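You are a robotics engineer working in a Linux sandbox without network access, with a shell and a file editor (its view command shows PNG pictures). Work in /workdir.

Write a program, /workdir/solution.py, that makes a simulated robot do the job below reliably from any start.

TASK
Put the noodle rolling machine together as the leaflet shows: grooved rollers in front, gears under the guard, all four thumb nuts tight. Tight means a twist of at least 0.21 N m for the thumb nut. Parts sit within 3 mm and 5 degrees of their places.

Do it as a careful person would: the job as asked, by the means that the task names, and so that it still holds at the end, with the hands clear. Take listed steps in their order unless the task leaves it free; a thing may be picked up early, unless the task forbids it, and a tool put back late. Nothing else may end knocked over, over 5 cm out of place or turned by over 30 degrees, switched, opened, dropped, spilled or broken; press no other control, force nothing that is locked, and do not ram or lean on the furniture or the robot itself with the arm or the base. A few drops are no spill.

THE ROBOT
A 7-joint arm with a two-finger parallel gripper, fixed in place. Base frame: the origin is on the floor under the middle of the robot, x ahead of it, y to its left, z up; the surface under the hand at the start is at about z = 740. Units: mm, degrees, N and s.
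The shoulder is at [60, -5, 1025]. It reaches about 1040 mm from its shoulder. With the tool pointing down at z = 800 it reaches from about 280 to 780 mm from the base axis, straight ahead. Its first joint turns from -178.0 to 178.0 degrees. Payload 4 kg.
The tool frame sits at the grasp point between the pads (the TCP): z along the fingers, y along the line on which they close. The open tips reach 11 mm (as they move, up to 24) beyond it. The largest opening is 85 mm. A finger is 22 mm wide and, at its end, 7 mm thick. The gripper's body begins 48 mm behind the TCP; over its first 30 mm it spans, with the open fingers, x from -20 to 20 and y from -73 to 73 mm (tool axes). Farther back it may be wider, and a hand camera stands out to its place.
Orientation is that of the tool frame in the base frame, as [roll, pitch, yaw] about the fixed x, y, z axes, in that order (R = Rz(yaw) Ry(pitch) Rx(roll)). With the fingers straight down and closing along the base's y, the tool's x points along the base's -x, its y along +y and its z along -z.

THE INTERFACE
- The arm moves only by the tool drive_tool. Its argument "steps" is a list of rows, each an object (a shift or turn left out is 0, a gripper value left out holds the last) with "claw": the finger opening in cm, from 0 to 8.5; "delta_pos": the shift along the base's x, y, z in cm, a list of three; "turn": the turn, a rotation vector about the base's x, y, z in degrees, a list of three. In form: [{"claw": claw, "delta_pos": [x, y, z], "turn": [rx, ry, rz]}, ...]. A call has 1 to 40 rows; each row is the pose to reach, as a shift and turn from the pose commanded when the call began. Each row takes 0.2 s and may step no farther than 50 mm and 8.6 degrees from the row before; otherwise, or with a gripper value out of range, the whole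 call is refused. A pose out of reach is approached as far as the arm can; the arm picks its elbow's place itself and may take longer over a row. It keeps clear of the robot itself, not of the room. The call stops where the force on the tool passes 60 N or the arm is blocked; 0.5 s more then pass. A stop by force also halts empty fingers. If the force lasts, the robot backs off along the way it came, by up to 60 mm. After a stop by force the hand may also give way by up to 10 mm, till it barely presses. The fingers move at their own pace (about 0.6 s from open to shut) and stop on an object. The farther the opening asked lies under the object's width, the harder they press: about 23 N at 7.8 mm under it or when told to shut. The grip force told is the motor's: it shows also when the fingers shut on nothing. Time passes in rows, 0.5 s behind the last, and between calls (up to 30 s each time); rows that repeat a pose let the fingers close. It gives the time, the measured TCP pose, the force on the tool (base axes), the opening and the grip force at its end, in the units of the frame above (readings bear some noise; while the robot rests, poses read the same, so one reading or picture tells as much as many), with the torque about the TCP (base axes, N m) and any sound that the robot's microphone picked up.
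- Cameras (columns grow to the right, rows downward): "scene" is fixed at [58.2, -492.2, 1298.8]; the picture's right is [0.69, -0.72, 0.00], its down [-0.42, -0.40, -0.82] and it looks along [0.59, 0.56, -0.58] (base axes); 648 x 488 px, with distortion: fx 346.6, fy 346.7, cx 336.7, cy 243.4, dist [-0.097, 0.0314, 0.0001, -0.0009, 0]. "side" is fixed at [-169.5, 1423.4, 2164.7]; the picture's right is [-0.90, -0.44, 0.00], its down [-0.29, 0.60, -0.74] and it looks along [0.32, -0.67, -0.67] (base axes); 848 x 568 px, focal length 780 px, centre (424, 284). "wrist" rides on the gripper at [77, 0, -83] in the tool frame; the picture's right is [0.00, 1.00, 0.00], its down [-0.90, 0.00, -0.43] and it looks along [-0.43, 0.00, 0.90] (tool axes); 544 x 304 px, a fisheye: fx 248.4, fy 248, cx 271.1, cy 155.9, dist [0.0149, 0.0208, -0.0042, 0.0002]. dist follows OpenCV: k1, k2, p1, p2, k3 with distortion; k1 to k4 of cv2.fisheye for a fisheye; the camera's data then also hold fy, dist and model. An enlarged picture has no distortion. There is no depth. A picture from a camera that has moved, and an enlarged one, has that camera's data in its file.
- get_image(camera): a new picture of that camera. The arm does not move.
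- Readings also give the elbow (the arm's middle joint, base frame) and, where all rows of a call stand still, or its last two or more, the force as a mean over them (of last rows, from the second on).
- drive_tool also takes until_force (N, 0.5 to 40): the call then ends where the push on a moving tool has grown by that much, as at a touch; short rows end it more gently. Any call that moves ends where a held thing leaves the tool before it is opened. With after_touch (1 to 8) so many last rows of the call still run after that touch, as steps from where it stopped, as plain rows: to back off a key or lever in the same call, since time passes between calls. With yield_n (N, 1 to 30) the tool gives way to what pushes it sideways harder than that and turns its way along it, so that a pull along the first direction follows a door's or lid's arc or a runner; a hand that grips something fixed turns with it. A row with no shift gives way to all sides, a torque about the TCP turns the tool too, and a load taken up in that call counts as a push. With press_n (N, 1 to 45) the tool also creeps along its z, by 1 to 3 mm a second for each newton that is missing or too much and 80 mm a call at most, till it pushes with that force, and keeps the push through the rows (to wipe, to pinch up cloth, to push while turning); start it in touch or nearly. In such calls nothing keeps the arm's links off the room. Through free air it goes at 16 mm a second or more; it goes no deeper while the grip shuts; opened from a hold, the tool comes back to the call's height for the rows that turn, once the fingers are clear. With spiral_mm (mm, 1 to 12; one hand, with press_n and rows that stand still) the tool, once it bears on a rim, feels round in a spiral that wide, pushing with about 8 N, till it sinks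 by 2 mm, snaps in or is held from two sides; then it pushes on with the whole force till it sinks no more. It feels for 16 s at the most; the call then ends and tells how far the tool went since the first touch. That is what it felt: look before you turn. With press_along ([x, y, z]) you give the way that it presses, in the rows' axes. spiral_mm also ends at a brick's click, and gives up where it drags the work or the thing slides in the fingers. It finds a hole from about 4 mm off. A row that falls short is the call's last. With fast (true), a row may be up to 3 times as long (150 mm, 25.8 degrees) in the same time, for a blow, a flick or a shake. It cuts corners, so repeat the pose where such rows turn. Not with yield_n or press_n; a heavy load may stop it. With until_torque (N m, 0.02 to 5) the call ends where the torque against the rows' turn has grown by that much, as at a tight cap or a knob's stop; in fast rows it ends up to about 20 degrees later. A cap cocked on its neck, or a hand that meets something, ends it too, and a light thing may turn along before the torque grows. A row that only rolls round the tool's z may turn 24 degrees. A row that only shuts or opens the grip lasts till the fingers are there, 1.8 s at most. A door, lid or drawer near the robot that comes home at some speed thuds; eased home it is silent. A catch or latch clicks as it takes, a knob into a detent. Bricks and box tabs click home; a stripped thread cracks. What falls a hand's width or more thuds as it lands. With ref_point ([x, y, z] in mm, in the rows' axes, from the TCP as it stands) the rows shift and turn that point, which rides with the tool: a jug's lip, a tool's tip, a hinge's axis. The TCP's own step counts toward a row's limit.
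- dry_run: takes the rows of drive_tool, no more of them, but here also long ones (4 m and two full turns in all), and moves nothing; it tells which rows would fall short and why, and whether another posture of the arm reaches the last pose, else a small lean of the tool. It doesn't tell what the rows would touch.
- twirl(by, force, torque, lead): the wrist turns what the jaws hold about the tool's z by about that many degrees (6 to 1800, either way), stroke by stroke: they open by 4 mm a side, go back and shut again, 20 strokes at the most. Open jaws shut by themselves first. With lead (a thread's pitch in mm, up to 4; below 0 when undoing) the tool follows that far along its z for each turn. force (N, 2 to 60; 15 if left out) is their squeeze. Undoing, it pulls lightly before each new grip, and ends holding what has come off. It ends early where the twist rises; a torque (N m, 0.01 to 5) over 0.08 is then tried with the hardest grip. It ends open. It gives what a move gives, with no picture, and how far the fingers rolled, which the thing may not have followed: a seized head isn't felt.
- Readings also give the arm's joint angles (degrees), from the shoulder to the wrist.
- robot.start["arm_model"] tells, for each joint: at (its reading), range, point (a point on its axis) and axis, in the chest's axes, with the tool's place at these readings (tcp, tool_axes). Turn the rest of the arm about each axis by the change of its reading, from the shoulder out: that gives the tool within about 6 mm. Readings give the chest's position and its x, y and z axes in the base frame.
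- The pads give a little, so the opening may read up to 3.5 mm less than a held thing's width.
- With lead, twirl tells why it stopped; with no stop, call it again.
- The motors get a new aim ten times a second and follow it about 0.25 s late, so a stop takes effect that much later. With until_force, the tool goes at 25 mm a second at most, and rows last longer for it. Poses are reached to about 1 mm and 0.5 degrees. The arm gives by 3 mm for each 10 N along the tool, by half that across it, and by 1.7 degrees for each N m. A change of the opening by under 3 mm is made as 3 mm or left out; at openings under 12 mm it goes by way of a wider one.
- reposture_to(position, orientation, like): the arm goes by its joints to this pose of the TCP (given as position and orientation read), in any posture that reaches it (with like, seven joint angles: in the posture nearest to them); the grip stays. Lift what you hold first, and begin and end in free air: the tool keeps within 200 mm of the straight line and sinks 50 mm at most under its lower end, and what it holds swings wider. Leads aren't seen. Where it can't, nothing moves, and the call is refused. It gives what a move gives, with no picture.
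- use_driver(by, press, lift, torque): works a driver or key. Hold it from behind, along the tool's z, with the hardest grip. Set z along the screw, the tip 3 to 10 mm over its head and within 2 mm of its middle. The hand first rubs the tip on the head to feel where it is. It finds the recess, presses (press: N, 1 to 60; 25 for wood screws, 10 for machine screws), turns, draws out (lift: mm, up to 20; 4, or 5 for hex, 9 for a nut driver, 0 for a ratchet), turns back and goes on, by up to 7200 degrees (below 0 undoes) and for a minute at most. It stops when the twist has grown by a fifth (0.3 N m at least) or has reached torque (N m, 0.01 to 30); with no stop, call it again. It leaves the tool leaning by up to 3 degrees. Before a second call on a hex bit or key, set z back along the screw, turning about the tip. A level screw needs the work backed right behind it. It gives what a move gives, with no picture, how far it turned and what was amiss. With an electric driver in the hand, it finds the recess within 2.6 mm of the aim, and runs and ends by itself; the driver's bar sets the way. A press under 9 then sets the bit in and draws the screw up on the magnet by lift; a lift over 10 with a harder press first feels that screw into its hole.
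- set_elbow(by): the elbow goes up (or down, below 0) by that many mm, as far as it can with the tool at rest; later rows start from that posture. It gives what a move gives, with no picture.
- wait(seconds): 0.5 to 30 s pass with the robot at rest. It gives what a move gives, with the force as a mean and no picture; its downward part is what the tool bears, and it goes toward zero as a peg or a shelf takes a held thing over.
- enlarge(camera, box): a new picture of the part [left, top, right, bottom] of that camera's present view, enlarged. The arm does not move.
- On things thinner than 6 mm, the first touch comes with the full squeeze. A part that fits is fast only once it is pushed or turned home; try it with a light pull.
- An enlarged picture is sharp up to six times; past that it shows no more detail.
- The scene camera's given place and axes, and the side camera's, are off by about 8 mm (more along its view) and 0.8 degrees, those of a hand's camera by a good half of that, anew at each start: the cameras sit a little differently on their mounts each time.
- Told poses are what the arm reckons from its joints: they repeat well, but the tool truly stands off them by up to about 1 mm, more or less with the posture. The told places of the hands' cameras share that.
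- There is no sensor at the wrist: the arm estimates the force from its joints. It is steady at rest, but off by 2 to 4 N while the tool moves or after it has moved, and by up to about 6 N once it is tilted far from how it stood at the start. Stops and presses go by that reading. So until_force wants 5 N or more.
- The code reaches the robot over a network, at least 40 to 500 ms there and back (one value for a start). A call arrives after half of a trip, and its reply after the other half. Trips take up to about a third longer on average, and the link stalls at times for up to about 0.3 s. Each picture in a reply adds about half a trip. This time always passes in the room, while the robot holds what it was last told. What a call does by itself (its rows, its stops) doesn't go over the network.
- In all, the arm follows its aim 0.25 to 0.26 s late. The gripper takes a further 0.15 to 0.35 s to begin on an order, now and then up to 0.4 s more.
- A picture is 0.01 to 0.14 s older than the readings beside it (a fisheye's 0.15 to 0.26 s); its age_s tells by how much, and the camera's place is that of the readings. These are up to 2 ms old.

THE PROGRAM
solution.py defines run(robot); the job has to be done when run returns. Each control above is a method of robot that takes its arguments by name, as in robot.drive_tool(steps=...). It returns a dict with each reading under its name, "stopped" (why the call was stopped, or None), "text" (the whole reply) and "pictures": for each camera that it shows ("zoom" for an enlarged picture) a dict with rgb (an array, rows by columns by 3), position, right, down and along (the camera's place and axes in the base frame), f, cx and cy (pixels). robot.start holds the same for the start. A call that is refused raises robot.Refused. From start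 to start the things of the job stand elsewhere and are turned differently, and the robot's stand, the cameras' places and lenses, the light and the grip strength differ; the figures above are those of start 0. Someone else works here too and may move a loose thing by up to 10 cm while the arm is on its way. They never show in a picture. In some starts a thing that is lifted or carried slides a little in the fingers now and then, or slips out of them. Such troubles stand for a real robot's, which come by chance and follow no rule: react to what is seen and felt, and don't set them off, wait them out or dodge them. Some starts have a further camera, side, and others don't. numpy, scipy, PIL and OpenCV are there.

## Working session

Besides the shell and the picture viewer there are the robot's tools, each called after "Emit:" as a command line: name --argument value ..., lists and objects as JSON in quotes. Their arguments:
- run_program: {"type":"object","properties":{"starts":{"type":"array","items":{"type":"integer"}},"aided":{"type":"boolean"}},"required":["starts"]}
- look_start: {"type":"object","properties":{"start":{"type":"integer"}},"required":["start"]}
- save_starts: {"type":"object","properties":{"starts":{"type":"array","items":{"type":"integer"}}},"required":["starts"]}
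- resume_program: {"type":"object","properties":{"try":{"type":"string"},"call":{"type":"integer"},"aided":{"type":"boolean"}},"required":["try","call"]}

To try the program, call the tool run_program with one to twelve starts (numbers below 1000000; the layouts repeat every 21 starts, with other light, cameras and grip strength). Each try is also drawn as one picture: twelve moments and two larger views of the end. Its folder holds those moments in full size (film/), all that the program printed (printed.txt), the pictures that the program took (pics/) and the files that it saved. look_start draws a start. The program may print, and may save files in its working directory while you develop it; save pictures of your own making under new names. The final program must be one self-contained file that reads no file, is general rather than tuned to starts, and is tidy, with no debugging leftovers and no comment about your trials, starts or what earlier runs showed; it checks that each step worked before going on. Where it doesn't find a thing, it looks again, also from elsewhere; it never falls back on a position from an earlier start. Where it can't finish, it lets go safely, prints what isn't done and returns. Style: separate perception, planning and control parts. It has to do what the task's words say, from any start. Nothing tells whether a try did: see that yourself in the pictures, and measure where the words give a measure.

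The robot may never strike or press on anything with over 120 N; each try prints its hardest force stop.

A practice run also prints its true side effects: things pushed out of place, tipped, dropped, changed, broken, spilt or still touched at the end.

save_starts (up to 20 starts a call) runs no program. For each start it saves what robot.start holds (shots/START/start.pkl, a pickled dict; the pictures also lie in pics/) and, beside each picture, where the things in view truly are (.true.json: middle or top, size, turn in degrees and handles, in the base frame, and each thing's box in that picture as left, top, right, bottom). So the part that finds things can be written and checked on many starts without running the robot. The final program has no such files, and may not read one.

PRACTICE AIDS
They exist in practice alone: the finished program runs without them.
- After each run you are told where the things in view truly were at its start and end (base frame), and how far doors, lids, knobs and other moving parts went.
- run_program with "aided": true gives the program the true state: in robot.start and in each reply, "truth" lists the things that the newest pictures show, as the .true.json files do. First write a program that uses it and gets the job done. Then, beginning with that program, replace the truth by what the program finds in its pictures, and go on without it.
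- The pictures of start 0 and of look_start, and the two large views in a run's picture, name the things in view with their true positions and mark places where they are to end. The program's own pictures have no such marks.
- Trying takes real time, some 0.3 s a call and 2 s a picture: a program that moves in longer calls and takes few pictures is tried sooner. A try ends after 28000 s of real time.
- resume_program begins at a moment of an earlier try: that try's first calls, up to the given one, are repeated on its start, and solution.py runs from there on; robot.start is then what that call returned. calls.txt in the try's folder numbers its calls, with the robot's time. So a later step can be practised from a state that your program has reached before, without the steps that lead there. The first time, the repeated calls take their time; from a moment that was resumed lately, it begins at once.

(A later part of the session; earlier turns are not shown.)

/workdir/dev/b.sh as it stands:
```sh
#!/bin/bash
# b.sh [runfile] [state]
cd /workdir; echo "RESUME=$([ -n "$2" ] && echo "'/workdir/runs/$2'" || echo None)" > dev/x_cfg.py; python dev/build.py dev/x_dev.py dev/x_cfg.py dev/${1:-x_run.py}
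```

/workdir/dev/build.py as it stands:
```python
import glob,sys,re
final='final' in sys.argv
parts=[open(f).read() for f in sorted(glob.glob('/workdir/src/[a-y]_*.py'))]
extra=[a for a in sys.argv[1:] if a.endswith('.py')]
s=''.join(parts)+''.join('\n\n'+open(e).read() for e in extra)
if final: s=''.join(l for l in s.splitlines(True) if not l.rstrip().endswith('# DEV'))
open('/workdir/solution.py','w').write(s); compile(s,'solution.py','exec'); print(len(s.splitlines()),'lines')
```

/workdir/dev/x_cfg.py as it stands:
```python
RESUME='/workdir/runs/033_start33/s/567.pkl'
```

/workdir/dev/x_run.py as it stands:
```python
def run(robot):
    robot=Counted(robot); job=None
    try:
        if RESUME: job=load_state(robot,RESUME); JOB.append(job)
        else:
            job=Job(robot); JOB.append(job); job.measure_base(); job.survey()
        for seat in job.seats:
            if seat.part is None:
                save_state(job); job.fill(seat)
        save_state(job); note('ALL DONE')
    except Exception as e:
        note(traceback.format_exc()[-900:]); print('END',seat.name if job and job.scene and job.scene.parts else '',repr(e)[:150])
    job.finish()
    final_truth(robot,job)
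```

```bash
cd /workdir/runs/035_start33; grep -v "stroke\|knurl" log.txt | cut -c1-170 | head -70
```

```text
[567] rear right nut <- thumb nut [355.72  95.08 747.05] bench w 29 43.0 lean 15 skew 0 t 1408.8
[571]   see thumb nut 0.77 [ -0.36   0.2   -0.06  -0.01   0.01 -13.23]
[573]   at grasp [ 0.56 -0.72 -0.14  0.11  0.17  0.06] None
[574]   closed 28.8 30.5 [ 0.56 -0.8  -0.35  0.21  0.17  0.06] [-0.9 -0.2 -0.3]
[577]   hold 0.88 [ 0.9   0.11 -0.67 -0.02  1.28  0.04] width 28.8 F [ 0.8 -1.  -1. ]
[579]     push left 0.7 off [-0.65  0.43 -0.59] F [-1.3 -0.1 -0.1] row 11: force
[582]   see thumb nut 0.74 [-0.95 -0.65 -0.12 -0.01  0.01 -0.97]
[582] rear right nut <- thumb nut [ 404.24 -378.96  747.18] bench w 29 43.0 lean 60 skew 0 t 1452.6
[586]   see thumb nut 0.76 [ 0.48  0.18 -0.14 -0.   -0.01  1.55]
[588]   at grasp [-0.72 -0.17 -0.49 -0.41 -0.29 -0.04] None
[589]   closed 28.8 31.0 [-0.4  -0.14 -0.53 -0.32 -0.29 -0.09] [ 0.  -0.4 -2.8]
[591] SETBACK the thumb nut slipped out of the fingers
[598]   found thumb nut [ 456.89 -390.14  754.4 ] 1 False m90
[598]   review [ 403.73 -376.56  825.69] missing []
[598] rear right nut <- thumb nut [ 456.89 -390.14  754.4 ] seat w 29 43.0 lean 30 skew 0 t 1490.9
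[602]   see thumb nut 0.90 [-0.29  0.02  0.31 -0.01  0.47 -0.  ]
[604]   at grasp [-0.33 -0.29  0.34 -0.37  0.2   0.12] None
[605]   closed 28.8 31.1 [-0.28 -0.29  0.25 -0.37  0.2   0.12] [0.2 0.4 0.3]
[609]   hold 0.91 [ 1.87 -0.77 -2.03  0.12 -1.37  0.23] width 28.8 F [-1.7 -0.6 -1.3]
[610]   machine [-0.78  0.85  0.28 -0.19  0.11 -0.03]
[615]   aimed [-0.25 -0.49 -0.39 -0.22  0.11 -0.07]
[616]     push left 9.0 off [-7.7  -0.3  -4.59] F [-1.3 -1.9 -0.5] row 6: force
[617]     felt ['the tool went since the first touch: [0.6, -2.2, -9.6]', 'row 3: it sank and bears again, or is held from two sides; the commanded pose is now the measur
[618]     push left -0.6 off [ 1.43 -1.1  -1.11] F [-0.3 -2.4  3.6] None
[663]   inspect 0.81 [ 0.14  0.33  0.12 -0.   -0.    1.33]
[663] feed table <- feed table [771.5  547.13 770.51] bench w 2.6 27.1 lean 30 skew -15 t 1689.5
[667]   see feed table 0.90 [ 0.39  0.37 -0.1   0.    0.   -0.23]
[669]   at grasp [0.2  0.74 0.68 0.29 0.24 0.06] None
[670]   closed 2.9 26.4 [ 0.94  1.1  -0.51  0.09  0.24  0.06] [ 0.4 -0.6  0.3]
[675]   hold 1.06 [-0.99  0.2   1.18  1.14  2.4   0.69] width 3.2 F [ 0.2 -0.2 -1.2]
[677]     push left -1.9 off [-1.35  0.16  1.46] F [2.1 0.7 2.6] None
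[680]   see feed table 0.97 [-0.08  0.58 -0.55  0.02 -0.05 -0.44]
[680] feed table <- feed table [ 410.74 -373.72  770.15] seat w 53 67.0 lean 30 skew 0 t 1730.6
[683]   see feed table 0.80 [-0.43 -0.04  0.17 -0.01 -0.01  0.05]
[685]   at grasp [ 0.2  -0.34 -0.23 -0.16  0.15 -0.41] None
[686]   closed 53.3 30.6 [ 0.59 -0.36  0.01 -0.16  0.25 -0.41] [-1.4  0.1 -0.7]
[691]   hold 0.86 [ 1.94 -0.06  8.44  0.1   3.46  0.08] width 52.7 F [-1.6 -0.1 -2.6]
[692]   machine [-0.37  0.27  0.3  -0.1  -0.08  0.01]
[699]   aimed [-0.88 -0.26 -0.34 -0.17  0.26  0.23]
[700]     push left -2.3 off [ 0.87 -0.33  2.15] F [-0.6 -0.4 -2.6] None
[703]   inspect 0.89 [ 0.71 -0.4  -0.29 -0.   -0.07 -0.03]
[703] gear guard <- gear guard [ 565.2  -279.84  785.79] seat w 18.8 32.8 lean 0 skew 0 t 1776.7
[706]   see gear guard 0.99 [ 0.16 -0.53 -0.   -0.04  0.03  0.01]
[708]   at grasp [ 0.47 -0.37 -0.13  0.05  0.02 -0.04] None
[709]   closed 18.7 31.1 [ 0.45 -0.46 -0.43  0.15  0.02 -0.14] [ 1.5 -0.8  2.3]
[713]   hold 1.06 [ 0.03 -0.06 -0.15 -0.19  0.05  0.15] width 18.7 F [ 0.1  0.6 -0.2]
[714]   machine [-0.26  0.11  0.37 -0.08 -0.08 -0.13]
[716]   aimed [-0.11 -0.25 -0.14  0.08  0.24  0.07]
[724]     push left 0.5 off [ 0.43 -0.06 -0.54] F [-0.7  0.8 -0.1] None
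[730]     push left -2.0 off [ 0.14 -0.79  2.05] F [-0.4  0.3  0.5] None
[732]   eased [-15.35  -0.26  89.91] [-0.4  0.4 -0.6] None
[735]   inspect 0.98 [-1.5  -0.65 -0.09 -0.01 -0.02  0.13]
[735] hand wheel <- hand wheel [667.21 429.6  783.7 ] seat w 16 30.0 lean 28 skew 0 t 1832.3
[738]   see hand wheel 0.91 [ 0.43 -0.69  2.18 -0.6   0.33  0.12]
[740]   at grasp [ 0.    0.1   0.39 -0.17  0.21  0.27] None
[741]   closed 16.0 30.4 [-0.14  0.04  0.21 -0.17  0.31  0.27] [ 1.3  0.5 -0.5]
[745]   hold 0.93 [ 1.37  0.08 -1.22  0.13 -2.16 -0.01] width 16.0 F [ 0.2  1.1 -2.3]
[746]   machine [ 0.11  0.33  0.15 -0.   -0.   -0.25]
[750]   aimed [-0.11  0.07  0.12  0.17 -0.27  0.24]
[751]     push left -0.1 off [ 0.04  0.09 -0.88] F [-0.5  2.2 -0.3] None
[759]   home 16.0 -6.143420593938576 [ 0.1   0.56  0.28 -0.02 -0.1  -0.19] [ 0.6  0.7 -0.3]
[760]     push left 0.2 off [-0.19 -0.18  0.27] F [ 0.2  1.8 -1.3] None
[761]     push left 0.2 off [-0.19 -0.18  0.27] F [ 0.2  1.8 -1.3] None
[764]   inspect 0.80 [ 0.04  0.36  0.28  0.01  0.06 -0.06]
[764] ALL DONE
[769] TRUTH n=16 bias [-0.5  0.3  0.3] [('gear guard', [0.1, 2.2, 0.0])]
```

```bash
cd /workdir/runs; for d in 03[0-5]_start*; do echo $d $(grep TRUTH $d/log.txt | tail -1 | cut -c1-200) "|" $(grep -A1 eased $d/log.txt | tail -1| cut -c1-80); done; grep -n "def final_truth" -A32 ../dev/x_dev.py
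```

```text
030_start6 [685] TRUTH n=16 bias [-0.6 0.5 0.4] [] | [650] inspect 0.98 [-0.98 -0.92 -0.1 -0. -0.01 -0.04]
031_start0 |
032_start1 [629] TRUTH n=16 bias [-0.1 -0.2 0.1] [('front left block', [-1.8, -0.2, -0.1])] | [590] inspect 0.99 [-0.59 0.41 -0.14 -0.02 0.02 -0.06]
032_start10 [593] TRUTH n=16 bias [-0.7 1.3 -0. ] [] | [558] inspect 0.98 [-0.74 -0.41 -0.15 0. 0.02 0.03]
032_start15 [272] TRUTH n=16 bias [ -50.4 -164.2 -45.7] [('right frame', [567.0, 360.0, 787.0]), ('right bar', [293.0, 343.0, 746.0]), ('right frame', [785.0, 254.0, 787.0]), ('right bar', [429.0, 231.0, 746.0]) |
032_start3 [624] TRUTH n=17 bias [-0.2 -0.4 -1.7] [('gear guard', [-0.0, 2.2, 0.0])] | [585] inspect 0.98 [-1.1 0.8 -0.11 -0. -0.03 0.26]
032_start7 [648] TRUTH n=16 bias [ 0.2 0.2 -0.3] [('gear guard', [1.3, 1.6, -0.1])] | [610] inspect 0.99 [-1.32 0.87 -0.19 -0. 0.03 0.22]
032_start8 [306] TRUTH n=16 bias [-0.2 -0.2 -0.1] [('left bar', [321.0, 639.0, 794.0]), ('gear guard', [769.0, 382.0, 786.0]), ('feed table', [235.0, 844.0, 771.0]), ('hand wheel', [236.0, 605.0, 754.0]), ('fron |
032_start9 [602] TRUTH n=16 bias [-0.2 -0.1 0.5] [('lower rear roller', [1.1, -1.1, 1.0])] | [569] inspect 0.99 [-1.24 -0.14 -0.09 -0.01 0.02 0.12]
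033_start15 [695] TRUTH n=16 bias [ 0.3 0.3 -0.2] [] | [660] inspect 0.98 [-1.2 0.47 -0.15 -0.01 0.03 0.15]
033_start23 [680] TRUTH n=16 bias [-0.6 -0.5 -0.4] [] | [623] inspect 0.97 [-0.74 -1.09 -0.09 -0.02 0.01 0.15]
033_start26 [774] TRUTH n=16 bias [-0. -0.9 -0.4] [('lower rear roller', [-0.1, 1.6, 1.0])] | [739] inspect 0.99 [-0.86 -0.45 -0.14 -0.01 0.02 0.02]
033_start32 [198] TRUTH n=16 bias [ -1.9 -37.9 -45.5] [('right frame', [1.7, 37.4, 46.1]), ('right bar', [386.0, -15.0, 746.0]), ('left frame', [1.5, 37.4, 46.0]), ('right bar', [460.0, -164.0, 746.0]), ('lower f |
033_start33 [799] TRUTH n=16 bias [-0.5 0.3 0.3] [('gear guard', [565.0, -279.0, 786.0]), ('feed table', [770.0, 547.0, 771.0]), ('hand wheel', [666.0, 430.0, 786.0])] |
033_start34 [629] TRUTH n=16 bias [-0.2 -0.4 0.5] [] | [580] inspect 0.98 [-1.67 -0.22 -0.05 -0.01 -0. 0.41]
033_start8 [676] TRUTH n=16 bias [-0.7 -0.1 0. ] [] | [638] inspect 0.99 [-0.83 -0.09 -0.06 -0.01 0.02 0.17]
034_start33 [599] TRUTH n=16 bias [-0.5 0.3 0.3] [('gear guard', [565.0, -279.0, 786.0]), ('feed table', [770.0, 547.0, 771.0]), ('hand wheel', [666.0, 430.0, 786.0])] |
035_start33 [769] TRUTH n=16 bias [-0.5 0.3 0.3] [('gear guard', [0.1, 2.2, 0.0])] | [735] inspect 0.98 [-1.5 -0.65 -0.09 -0.01 -0.02 0.13]
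50:def final_truth(robot,job):
51-    T={}
52-    for cam in ('scene','wrist','side'):
53-        try: r=robot.get_image(camera=cam)
54-        except Exception: continue
55-        t=r.get('truth') or []
56-        for k in (t['things'] if isinstance(t,dict) else t): T[(k['name'],tuple(k['centre']))]=k
57-    if not T or not job.scene: return
58-    M=job.scene.machine; rows=[]
59-    for k in T.values():
60-        if k['name'] not in KINDS: continue
61-        c=apply(inverse(M),k['centre']); d,s=min(((c-apply(s.pose,s.kind.shape.middle),s) for s in job.seats if s.kind.name==k['name']),key=lambda x:np.linalg.norm(x[0])); rows.append((s.name,d,k['centre']))
62-    m=np.median([d for _,d,_ in rows],axis=0)
63-    note('TRUTH n=%d bias'%len(rows),m.round(1),[(n,(d-m).round(1).tolist() if np.linalg.norm(d)<20 else c) for n,d,c in rows if np.linalg.norm(d-m)>1.7])
```

```bash
cd /workdir/dev; ls ../runs/033_start32/s | sort -n; sed -n 1,200p ../runs/033_start32/log.txt | cut -c1-150 | sed -n '/^\[105\]/,$p' | head -24;  ./b.sh x_run.py 033_start32/s/105.pkl
```

```text
44.pkl
65.pkl
87.pkl
105.pkl
[105]   inspect 0.89 [ 0.35  0.25 -0.07  0.   -0.   -0.28]
[105] lower rear roller <- smooth roller [514.02 447.02 762.97] seat w 32 46.0 lean 0 skew 0 t 245.1
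[108]   see smooth roller 0.82 [ 0.81  0.26 -0.09 -0.   -0.03 -0.1 ]
[110]   at grasp [-0.56  0.54 -0.24  0.   -0.04  0.27] None
[111]   closed 31.5 20.7 [-0.52  0.32 -0.24  0.1  -0.04  0.17] [-2.6  4.6  2.2]
[113] SETBACK the smooth roller slipped out of the fingers
[115]   inspect 0.43 [-8.02 -4.35  0.   -0.    0.    0.22]
[118]   inspect 0.22 [-1.54 -2.94  0.01  0.   -0.01 -0.38]
[120]   inspect 0.14 [ 1.26 -0.49 -0.   -0.   -0.    0.03]
[125]   review [575.51 164.8  903.79] missing [('smooth roller', 1)]
[130]   review [775.51 164.8  903.79] missing [('smooth roller', 1)]
[135]   review [575.51 364.8  903.79] missing [('smooth roller', 1)]
[140]   review [375.51 164.8  903.79] missing [('smooth roller', 1)]
[146]   found smooth roller [579.41 148.94 843.25] 0 True m62
[157]   review [575.51 -35.2  903.79] missing [('smooth roller', 1)]
[175] survey: missing [('smooth roller', 1)]
[193]   gone bearing block [385.   102.5  750.31]
[193] survey: missing [('smooth roller', 1), ('bearing block', 1)]
[193] Traceback (most recent call last):
  File "solution.py", line 2483, in run
    save_state(job); job.fill(seat)
                     ~~~~~~~~^^^^^^
  File "solution.py", line 2363, in fill
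    self.advance(seat)
2506 lines
```

Emit:
resume_program --try "033_start32" --call 105 --aided true

```text
start 32: the program ran to its end; ended at 1483 s after 521 calls; force stops 0; side effects: none; picture: runs/036_start32/film.png
truly, at the start (base frame, mm): side frame middle [619.0, -112.0, 787.0], turned -88.0 degrees; clamp bar middle [386.0, -15.0, 746.0], turned -138.0 degrees; side frame middle [655.0, -169.0, 787.0], turned -94.0 degrees; clamp bar middle [460.0, -164.0, 746.0], turned -83.0 degrees; grooved roller middle [394.0, 481.0, 764.0], turned -106.0 degrees; grooved roller middle [454.0, 463.0, 764.0], turned -106.0 degrees; smooth roller middle [514.0, 446.0, 764.0], turned -106.0 degrees; drive roller middle [577.0, 444.0, 764.0], turned -106.0 degrees; bearing block middle [385.0, 102.0, 751.0], turned 79.0 degrees; bearing block middle [509.0, -319.0, 751.0], turned 40.0 degrees; bearing block middle [702.0, -4.0, 751.0], turned 138.0 degrees; bearing block middle [605.0, -43.0, 751.0], turned -33.0 degrees; gear guard middle [629.0, -246.0, 786.0], turned -88.0 degrees; feed table middle [764.0, 540.0, 771.0], turned 153.0 degrees; hand wheel middle [710.0, 147.0, 782.0], turned -71.0 degrees; thumb nut middle [394.0, -223.0, 747.0], turned 145.0 degrees
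truly, at the end (base frame, mm): side frame middle [550.0, 71.0, 801.0], turned -90.0 degrees; clamp bar middle [551.0, 72.0, 854.0], turned -90.0 degrees; side frame middle [550.0, 229.0, 801.0], turned -90.0 degrees; clamp bar middle [551.0, 230.0, 854.0], turned -90.0 degrees; grooved roller middle [519.0, 146.0, 819.0], turned -90.0 degrees; grooved roller middle [520.0, 146.0, 788.0], turned -90.0 degrees; smooth roller middle [581.0, 146.0, 788.0], turned -90.0 degrees; drive roller middle [580.0, 161.0, 819.0], turned -90.0 degrees; bearing block middle [580.0, 70.0, 836.0], turned -90.0 degrees; bearing block middle [580.0, 228.0, 836.0], turned 90.0 degrees; bearing block middle [520.0, 229.0, 836.0], turned 89.0 degrees; bearing block middle [520.0, 71.0, 836.0], turned -90.0 degrees; gear guard middle [550.0, 40.0, 800.0], turned -90.0 degrees; feed table middle [628.0, 151.0, 785.0], turned -91.0 degrees; hand wheel middle [581.0, 272.0, 819.0], turned -90.0 degrees; thumb nut middle [616.0, 71.0, 868.0], turned -121.0 degrees
Trying again: the smooth roller slipped out of the fingers.
```

```bash
cd /workdir/runs/036_start32; grep -v "stroke\|knurl" log.txt | cut -c1-170 | head -30; tail -1 log.txt
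```

```text
[105] lower rear roller <- smooth roller [514.02 447.02 762.97] seat w 32 46.0 lean 0 skew 0 t 245.3
[108]   see smooth roller 0.84 [ 0.64 -0.25 -0.16  0.   -0.02 -0.06]
[110]   at grasp [ 0.53 -0.36  0.39  0.1  -0.16  0.01] None
[111]   closed 31.5 20.7 [ 0.53 -0.36  0.19  0.1  -0.16  0.01] [-0.9  2.2  0.6]
[113] SETBACK the smooth roller slipped out of the fingers
[119]   found smooth roller [566.89 281.41 820.08] 0 True m87
[129]   found smooth roller [566.51 281.27 819.63] 0 True m86
[129]   review [568.96 199.52 943.81] missing []
[129] lower rear roller <- smooth roller [566.51 281.27 819.63] seat w 32 46.0 lean 53 skew 0 t 303.6
[132]   see smooth roller 0.88 [ 1.58 -0.26  0.07 -0.05  1.16  0.46]
[134]   at grasp [ 0.73  0.43 -0.47 -0.22 -0.24 -0.08] None
[135]   closed 31.5 20.7 [ 0.63  0.53 -0.81 -0.22 -0.24 -0.08] [-0.4  3.  -0.6]
[138]   hold 1.01 [ 0.03  0.11 -0.43 -0.01  0.25 -0.08] width 31.5 F [-0.3  3.5 -4.5]
[139]   machine [-0.3  -0.3  -0.59  0.03 -0.05 -0.05]
[141]   aimed [ 0.18 -0.35  0.09 -0.    0.12  0.18]
[143]     push left 2.1 off [-0.29  0.68 -2.12] F [-0.5  1.9 -2.3] row 9: force
[146]   inspect 0.97 [ 0.04  0.76  0.1   0.    0.   -0.09]
[146] upper front roller <- grooved roller [395.07 481.83 763.08] seat w 32 46.0 lean 0 skew 0 t 347.5
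[149]   see grooved roller 0.82 [ 0.58 -0.83 -0.39  0.   -0.02  0.79]
[151]   at grasp [ 0.48 -0.1  -0.24  0.   -0.16  0.34] None
[152]   closed 31.5 21.0 [ 0.61 -0.03 -0.54 -0.1  -0.16  0.04] [-2.1  1.5  0.4]
[155]   hold 1.04 [ 0.1   0.06 -0.1  -0.31  0.07  0.21] width 31.5 F [-0.7  0.7 -3. ]
[156]   machine [-0.09 -0.31 -0.02  0.01  0.01 -0.11]
[161]   aimed [-0.19  0.08  0.04  0.17  0.01  0.18]
[162]     push left 0.0 off [-0.14 -0.02 -0.04] F [-3.2  2.   2.5] None
[165]   inspect 0.87 [ 0.71 -0.2  -0.13  0.    0.    0.27]
[165] drive roller <- drive roller [578.21 444.2  762.58] seat w 32 46.0 lean 0 skew 0 t 386.0
[168]   see drive roller 0.73 [-1.2  -0.64  0.    0.   -0.    0.66]
[170]   at grasp [ 0.3  -0.69 -0.23 -0.   -0.44  0.18] None
[171]   closed 31.5 20.5 [ 0.32 -0.59 -0.53 -0.   -0.44  0.18] [-0.2  3.2 -1.3]
[626] TRUTH n=16 bias [-0.3 -0.4  0.6] []
```

```bash
cd /workdir; python dev/build.py final; grep -n "note(\|dump(\|DEV\|DEBUG\|truth\|open(\|pickle" solution.py; python -m pyflakes solution.py 2>&1 | head; awk 'length>140' solution.py | wc -l; sed -n 1,60p solution.py; sed -n '/^# Perception: finding/,/^# Planning: reach/p' solution.py | head -5; grep -n "^# [A-Z]" solution.py
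```

```text
2392 lines
python3.13: No module named pyflakes
0
"""Assembles the noodle rolling machine as its leaflet shows.

The file has five parts: geometry, the shapes of the things, perception, planning and control.
Lengths are in mm, angles in degrees, poses are 4 x 4 matrices in the robot's base frame.
"""
import contextlib
import dataclasses
import functools
import itertools
import math
from dataclasses import dataclass

import cv2
import numpy as np
from scipy.optimize import least_squares
from scipy.spatial.transform import Rotation

# ======================================================================================
# Geometry
# ======================================================================================

X, Y, Z = np.eye(3)


def unit(v):
    v = np.asarray(v, float)
    return v / np.maximum(np.linalg.norm(v, axis=-1, keepdims=True), 1e-12)


def shift(x=0.0, y=0.0, z=0.0):
    pose = np.eye(4)
    pose[:3, 3] = x, y, z
    return pose


def turn(axis, degrees):
    pose = np.eye(4)
    pose[:3, :3] = Rotation.from_rotvec(np.asarray(axis, float) * degrees, degrees=True).as_matrix()
    return pose


def frame(origin, x, y, z):
    pose = shift(*origin)
    pose[:3, :3] = np.column_stack([x, y, z])
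    return pose


def inverse(pose):
    back = np.eye(4)
    back[:3, :3], back[:3, 3] = pose[:3, :3].T, -pose[:3, 3] @ pose[:3, :3]
    return back


def apply(pose, points):
    return np.asarray(points, float) @ pose[:3, :3].T + pose[:3, 3]


def place_of(pose):
    return pose[:3, 3].copy()

19:# Geometry
267:# The shapes of the things, and their places in the machine
269:# The machine's frame lies on the base plate between the studs: x to the back, y to the left.
497:# Perception: pictures, fitting shapes to them, and finding things
1094:# Planning: reach, paths and viewpoints
1264:# Planning: grasps, seats and moves
1712:# Control: the arm and its cameras
1873:# Control: the job
```

```bash
cd /workdir; grep -v "# DEV$" src/d_finding.py
```

```text
def camera_pose(picture):
    pose = frame(picture["position"], picture["right"], picture["down"], picture["along"])
    pose[:3, :3] = Rotation.from_matrix(pose[:3, :3]).as_matrix()
    return pose


def fixed_view(picture):
    """The view of one of the cameras in the room."""
    matrix = np.array([[picture["f"], 0, picture["cx"]], [0, picture["f"], picture["cy"]], [0, 0, 1]])
    rgb = cv2.undistort(picture["rgb"], matrix, np.array(picture.get("dist", np.zeros(5)), float))
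    return View(rgb, picture["f"], (picture["cx"], picture["cy"]), camera_pose(picture))


def grid(pose, x, y, step):
    """Points of a level grid in a frame, at the height of that frame."""
    flat = np.mgrid[x[0]:x[1]:step, y[0]:y[1]:step].reshape(2, -1).T
    return apply(pose, np.column_stack([flat, np.zeros(len(flat))]))


def find_base(view):
    """The machine's frame as a far view shows it, or None."""
    spots = grid(shift(z=BENCH_HEIGHT), (-300, 1000), (-900, 900), 7)
    pixels = view.project(spots + PLATE * Z)
    red = cv2.erode(view.paint("red"), np.ones((9, 9)))
    spots = spots[(nearest_pixel(red, pixels) > 0.5) & view.shows(spots)]
    if not len(spots):
        return None
    rests, small = [turn(Z, yaw) @ shift(z=PLATE) for yaw in range(-90, 90, 5)], coarse(BASE, view, spots.mean(0))
    found = sweep(BASE, "red", rests, small, spots, small.vacant(()))
    if found:
        pose = fit(BASE, found[0][1], [view], found[0][1], (6, 6, 6, 0.7, 0.7, 3))
        if agreement(BASE, pose, [view]) > 0.55:
            return pose
    return None


def bench_gain(views, machine):
    """The gain for each colour that gives the bench round the base its standard colour."""
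    spots = grid(machine @ shift(z=-PLATE), (-200, 150), (-260, 260), 6)
    colours = [nearest_pixel(view.rgb, view.project(spots[view.shows(spots, [(BASE, machine)])])) for view in views]
    return BENCH_COLOUR / np.median(np.vstack(colours), axis=0)


def calibrate(views, machine, spread):
    """The machine's frame and the correction of the hand camera's pose that make views of the base agree."""
    sightings = []
    for view in views:
        seen = fit(BASE, machine, [view], machine, (spread, spread, spread, 0.6, 0.6, 1.0))
        seen = fine_fit([(BASE, seen)], [view], seen, (3, 3, 3, 0.6, 0.6, 0.6)) @ seen
        if agreement(BASE, seen, [view]) > 0.5:
            tracing = Tracing(BASE, seen, view, (), 2.5)
            slopes, weights = tracing.slopes(seen), weigh(tracing, 2.5)[1]
            doubt = np.linalg.inv((slopes.T * weights) @ slopes) + np.diag([0.15, 0.15, 0.15, 0.05, 0.05, 0.05]) ** 2
            sightings.append((view.pose, seen, np.linalg.cholesky(np.linalg.inv(doubt)).T))

    def mismatch(change):
        pose, correction = machine @ twist(change[:6]), twist(change[6:])
        errors = [root @ untwist(inverse(seen) @ camera @ inverse(correction) @ inverse(camera) @ pose)
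                  for camera, seen, root in sightings]
        return np.concatenate(errors + [change[6:] / [8, 8, 8, 1, 1, 1], pose[:2, 2] / 0.002,
                                        [(pose[2, 3] - BENCH_HEIGHT - PLATE) / 1.0]])

    if len(sightings) < 4:
        return None
    solution = least_squares(mismatch, np.zeros(12), loss="soft_l1", f_scale=1.5)
    return machine @ twist(solution.x[:6]), twist(solution.x[6:])


def bench_limits(views, machine):
    """The ranges of x and y, in the machine's frame, that the bench top spans."""
    xs, ys = np.arange(-400, 600, 5), np.arange(-900, 900, 5)
    spots = grid(machine @ shift(z=-PLATE), (-400, 600), (-900, 900), 5)
    wood = sum(nearest_pixel(view.paint("wood"), view.project(spots)) * view.contains(view.project(spots)) for view in views)
    wood = cv2.morphologyEx((wood.reshape(len(xs), -1) > 0.7).astype(np.uint8), cv2.MORPH_OPEN, np.ones((3, 3)))
    _, labels, stats, _ = cv2.connectedComponentsWithStats(wood)
    top = labels == 1 + stats[1:, cv2.CC_STAT_AREA].argmax()
    return xs[top.sum(1) > 25][[0, -1]], ys[top.sum(0) > 20][[0, -1]]


def find_leaflet(views, machine):
    """The pose of the leaflet's board, which leans behind the base."""
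    lean = turn(Y, 29)
    rim = np.vstack([np.linspace((0, -1, 0), (0, 1, 0), 24)] + [np.linspace((0, s, 0), (0, s, 1), 12) for s in SIGNS])
    inner, outer = (apply(lean, rim * [0, 210 - inset, 100] + [0, 0, inset]) for inset in (5, -5))
    spots = grid(machine @ shift(z=-PLATE), (120, 280), (-120, 120), 3)
    best = (-np.inf, None)
    for yaw in range(-8, 9):
        rest, merit = frame((0, 0, 0), *(machine @ turn(Z, yaw))[:3, :3].T), 0
        for view, (points, colour) in itertools.product(views, ((inner, "pale"), (outer, "wood"))):
            pixels = view.project(spots[:, None] + apply(rest, points))
            merit = merit + ((nearest_pixel(view.paint(colour), pixels) - 0.5) * view.contains(pixels)).sum(1)
        best = max(best, (merit.max(), moved(rest, spots[merit.argmax()])), key=lambda item: item[0])
    return fit(LEAFLET, best[1] @ lean, views, best[1], (4, 4, 0.7, 0.1, 1, 1))


def level_frame(pose):
    """The upright frame at a pose's origin that is turned as the pose is."""
    return shift(*place_of(pose)) @ turn(Z, bearing(pose[:3, 0]))


def sightings(kind, pose, views, others):
    """The three views at most that show most of a thing."""
    shares = [view.shows(skin_in_sight(kind.shape, pose, view.eye, 40)[0], others).mean() for view in views]
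    return [views[k] for k in np.argsort(shares)[::-1][:3] if shares[k] > max(0.3, 0.6 * max(shares))]


def likeness(kind, pose, views, others):
    """The agreement of a thing with the views, with extra weight on what tells it from its like."""
    merit = agreement(kind.shape, pose, views, others)
    if kind.telltale is not None:
        support = np.concatenate([edge_support(kind.telltale, pose, view, others) for view in views])
        merit *= 0.6 + 0.4 * (support.mean() if len(support) > 10 else 0.5)
    return merit


def refit(thing, views, others):
    """Refines the pose of a resting thing, and gives its likeness."""
    thing.pose = fit(thing.kind.shape, thing.pose, views, level_frame(thing.pose), thing.play, others)
    return likeness(thing.kind, thing.pose, views, others)


def fit_in_hand(kind, pose, view, tool):
    """The refined pose of a held part, and its agreement; a part that has slid is searched for below, and then aside."""
    shape, down = kind.shape, unit(-Z @ tool[:3, :3] * [1, 0, 1])
    best = fit(shape, pose, [view], tool, (1.5, 0.5, 1.0, 0.5, 0.5 if kind is NUT else 1.5, 0.5))
    merit = agreement(shape, best, [view]) + 0.08
    below = [(sunk * down, tilt) for tilt in both_ways(10) for sunk in (0, 8, 16, 24)]
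    aside = [(sunk * down + far * np.cross(Y, down), tilt) for tilt in both_ways(12, 28)
             for far in both_ways(*np.arange(12, shape.radius + 6, 12)) for sunk in (0, 10, 20)]
    for slides in (below, aside):
        for slide, tilt in slides if merit < (0.85 if slides is below else 0.73) else []:
            if merit < 0.9:
                guess = tool @ shift(*slide) @ turn(Y, tilt) @ inverse(tool) @ pose
                wide = fit(shape, guess, [view], tool, (4, 0.5, 4, 0.7, 5, 0.7))
                best, merit = max((best, merit), (wide, agreement(shape, wide, [view])), key=lambda item: item[1])
    return best, merit


def guesses(kind, rests, views, area, others, beneath):
    """Rough poses of a kind, with their merits, in an area (a level frame and its ranges of x and y)."""
    shape, found = kind.shape, []
    for view in views:
        view = coarse(shape, view, place_of(area[0]))
        grain, vacant = view.grain(place_of(area[0])), view.vacant(others) * view.vacant(beneath, kind.colour)
        spots = grid(*area, 2 * grain)
        mask = cv2.morphologyEx((view.paint(kind.colour) > 0.5) * vacant, cv2.MORPH_OPEN, np.ones((3, 3)))
        reach = 2 * int((75 if kind is RACK else 0.15 * shape.radius + 4) / grain) + 1
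        pixels = view.project(spots + Z * apply(rests[0], shape.middle)[2] * 1.5)
        spots = spots[(nearest_pixel(cv2.dilate(mask, np.ones((reach, reach))), pixels) > 0) & view.contains(pixels)]
        yaws = spaced(0, kind.period, np.degrees((7 if beneath else 4.5) * grain / shape.radius))
        turned = [turn(Z, yaw) @ rest for rest in rests for yaw in (yaws[:1] if kind is NUT and abs(rest[2, 2]) > 0.99 else yaws)]
        if len(spots):
            found += sweep(shape, kind.colour, turned, view, spots, vacant)
    return found


def search(kind, rests, views, areas, count, others, beneath=()):
    """Things of a kind that the views show in some areas, the likeliest first.

    They lie beside the other things, or perched on those that are beneath.
    """
    shape, tried, found = kind.shape, [], []
    rough = [guess for area in areas for guess in guesses(kind, rests, views, area, others, beneath)]
    others = [*others, *beneath]
    for merit, pose in sorted(rough, key=lambda item: -item[0]):
        if merit < 0.75 or len(tried) >= 2 * count + (25 if beneath else 5):
            break
        if all(abs(old[2, 3] - pose[2, 3]) > 4 or
               shape.distance(apply(inverse(old) @ pose, shape.sketch)).max() > 0.1 * shape.radius + 2 for old in tried):
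            tried.append(pose)
            thing, seen_in = Thing(kind, pose, perched=bool(beneath)), sightings(kind, pose, views, others)
            if seen_in:
                thing.merit = refit(thing, seen_in, others)
                explained = np.mean([shape.outline(apply(inverse(thing.pose), view.eye))[2].sum() for view in seen_in])
                found.append((thing.merit * explained ** 0.3, thing))
    return [thing for _, thing in sorted(found, key=lambda item: -item[0])]


class Scene:
    """What is known of the bench: the machine, the fixtures and the parts."""

    def __init__(self, machine):
        self.machine, self.parts, self.holders = machine, [], []
        self.last_seen, self.unreviewed, self.misses = {}, [], []
        self.limits = np.array([[-300, 340], [-650, 650]])
        self.leaflet, self.unseen = None, [((140, 400), (-350, 300), (0, 290)), ((-300, 400), (-700, 700), (0, 100))]

    @property
    def bench(self):
        return level_frame(self.machine) @ shift(z=-PLATE)

    def bodies(self, *without):
        """Everything that stands on the bench, as (shape, pose) pairs."""
        things = [thing.body for thing in self.parts + self.holders if thing not in without]
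        return [(BASE, self.machine)] + [(LEAFLET, self.leaflet)] * (self.leaflet is not None) + things

    def obstacles(self, *without):
        """Everything that the hand must keep clear of, but for the bench top."""
        room = [(WALL, self.bench @ shift(self.limits[0, 1])), ROBOT_STAND]
        return self.bodies(*without) + room + [(block_of_room(*box), self.machine) for box in self.unseen]

    def surroundings(self, *without):
        return self.obstacles(*without) + [(BENCH, self.bench)]

    def inland(self, points):
        """How far points are from the bench's edge."""
        local = apply(inverse(self.bench), points)[..., :2]
        return np.minimum(local - self.limits[:, 0], self.limits[:, 1] - local).min(-1)

    def drop_risk(self, points):
        """How bad it is to lose a part at these points: high up, over the machine, or near the bench's edge."""
        local = apply(inverse(self.bench), points)
        beside = np.max(np.abs(local[:, :2]) - [75, 95], axis=1)
        return 20 * rise(self.inland(points), 90, 0) + 3 * rise(beside, 30, 0) + local[:, 2] / 60

    def assembly(self, *without):
        return [(BASE, self.machine)] + [part.body for part in self.parts if part.fitted and part not in without]

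    def loose(self, kind=None):
        return [part for part in self.parts if not part.fitted and kind in (None, part.kind)]

    def missing(self, kind):
        return kind.count - sum(thing.kind is kind for thing in self.parts + self.holders)

    def chart(self, views):
        """Finds the bench's edges and the leaflet in views from above."""
        self.limits, self.leaflet = np.array(bench_limits(views, self.machine)), find_leaflet(views, self.machine)
        self.unseen = []

    def area_round(self, point, reach):
        """The part of the bench round a point: a level frame and its ranges of x and y."""
        middle = np.clip(apply(inverse(self.bench), point)[:2], self.limits[:, 0] + 60, self.limits[:, 1] - 60)
        return self.bench @ shift(*middle), *np.clip(self.limits - middle[:, None], -reach, reach)

    def forget(self, part, last_seen):
        self.parts.remove(part)
        self.last_seen[part.kind] = last_seen
        self.unreviewed.append(last_seen)

    def plausible(self, thing):
        """Whether a thing can be where it seems to be: on the bench, in free room, and not twice looked for in vain."""
        behind, aside, _ = apply(inverse(level_frame(self.leaflet)), thing.middle)
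        return (self.inland(thing.middle) > 5 and (behind < 15 or abs(aside) > 205)
                and sum(np.linalg.norm((thing.pose - miss)[:3, 2:] * [40, 1]) < 20 for miss in self.misses) < 2
                and all(np.linalg.norm(thing.middle - other.middle) > 15 for other in self.parts if other.kind is thing.kind)
                and (thing.kind in (RACK, STAND) or clearance(*thing.body, self.bodies(), 0.0) > -4))

    def admit(self, found, least):
        """Takes over the things found that match well enough, as long as some are missing; gives the new parts."""
        known = len(self.parts)
        for thing in found:
            if thing.merit > least and self.missing(thing.kind) and self.plausible(thing):
                (self.parts if thing.kind in PARTS else self.holders).append(thing)
        return self.parts[known:]

    def prune(self, views):
        """Forgets the loose parts that the views don't show in their places."""
        for part in self.loose():
            others, points = self.bodies(part), apply(part.pose, part.kind.shape.sketch)
            seen_in = [view for view in views if view.shows(points, others).mean() > 0.7][:3]
            if seen_in and likeness(part.kind, part.pose, seen_in, others) < 0.4 and refit(part, seen_in, others) < 0.45:
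                self.forget(part, part.middle)

    def find_flat(self, views, area, fallen):
        """Searches an area of the bench for what is missing, and gives the parts found."""
        found = []
        for kind in PARTS[:7] + [RACK, STAND] * (not self.parts) + PARTS[7:]:
            if self.missing(kind):
                rests = sum(kind.rests, []) if fallen or kind is WHEEL else kind.rests[0]
                found += self.admit(search(kind, rests, views, [area], self.missing(kind), self.bodies()), 0.55 if fallen else 0.45)
        return found

    def search_perched(self, kind, views, areas):
        beside = [(LEAFLET, self.leaflet)] + [part.body for part in self.loose()]
        return search(kind, kind.leaning, views, areas, self.missing(kind), beside,
                      self.assembly() + [holder.body for holder in self.holders])

    def find_perched(self, views, area):
        """Searches just over an area, and on the machine, for missing parts that lean or lie on something."""
        levels = ([(area[0] @ shift(z=height), *area[1:]) for height in (3, 15)]
                  + [(self.machine @ shift(z=height), (-90, 100), (-125, 115)) for height in (45, 70, 90, 110)])
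        return [part for kind in PARTS if self.missing(kind) for part in self.admit(self.search_perched(kind, views, levels), 0.62)]

    def reconsider(self, part, views):
        """Puts in a part's stead what close views show of its kind there, flat or perched; that may be nothing."""
        self.parts.remove(part)
        kind, lowest = part.kind, apply(part.pose, part.kind.shape.sketch)[:, 2].min()
        flat, *raised = ((shift(*part.middle[:2], height), (-25, 25), (-25, 25))
                         for height in (self.bench[2, 3], lowest - 8, lowest, lowest + 8))
        found = search(kind, sum(kind.rests, []), views, [flat], 1, self.bodies()) + self.search_perched(kind, views, raised)
        part.merit = refit(part, views, self.bodies())
        if not self.admit(sorted(found + [part], key=lambda thing: 0.05 * thing.perched - thing.merit), 0.65):
            self.misses += [part.pose] * 2

    def local_correction(self, view, near, hidden_by):
        """The small motion that takes the assembly to where a close view shows it."""
        pivot = shift(*near) @ turn(Z, bearing(self.machine[:3, 0]))
        coarse_view = view.shrunk(int(np.clip(0.25 / view.grain(near) + 0.5, 1, 3)))
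        return fine_fit(self.assembly(), [coarse_view], pivot, (0.6, 0.6, 0.3, 0.03, 0.03, 0.12), hidden_by,
                        reaches=(8, 6, 4, 3, 2.5))


def knurl_angle(view, pose):
    """How far a thumb nut is turned, within the angle between two ridges of its knurl."""
    angles = np.radians(bearing(view.eye - place_of(pose)) + np.arange(-51.5, 51.5, 0.5))
    radii = np.linspace(13, 15, 12)[:, None]
    rim = np.stack(np.broadcast_arrays(radii * np.cos(angles), radii * np.sin(angles), NUT_TOP - 0.5), -1)
    shade = cv2.remap(view.tone.mean(2), view.project(rim + place_of(pose)).astype(np.float32), None, cv2.INTER_LINEAR).min(0)
    shade = shade - np.polyval(np.polyfit(angles, shade, 2), angles)
    return np.degrees(np.angle(shade @ np.exp(1j * KNURL_RIDGES * angles))) / KNURL_RIDGES
```

```bash
cd /workdir; cat > dev/lint.py <<'E'
import ast,builtins,re,collections
s=open('/workdir/solution.py').read(); t=ast.parse(s)
defs=collections.Counter(); uses=collections.Counter(); attrs=collections.Counter()
for n in ast.walk(t):
    if isinstance(n,ast.Name): (uses if isinstance(n.ctx,ast.Load) else defs)[n.id]+=1
    elif isinstance(n,(ast.FunctionDef,ast.ClassDef)): defs[n.name]+=1
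    elif isinstance(n,ast.arg): defs[n.arg]+=1
    elif isinstance(n,ast.alias): defs[(n.asname or n.name).split('.')[0]]+=1
    elif isinstance(n,ast.ExceptHandler) and n.name: defs[n.name]+=1
    elif isinstance(n,ast.Attribute) and isinstance(n.ctx,ast.Load): attrs[n.attr]+=1
print('undefined',[u for u in uses if u not in defs and not hasattr(builtins,u)])
print('unused',[d for d in defs if d not in uses and d not in attrs])
E
python dev/lint.py; cp solution.py dev/final_037.py; rm -rf src_034; cp -r src src_037
```

```text
undefined []
unused ['__init__', '_']
```

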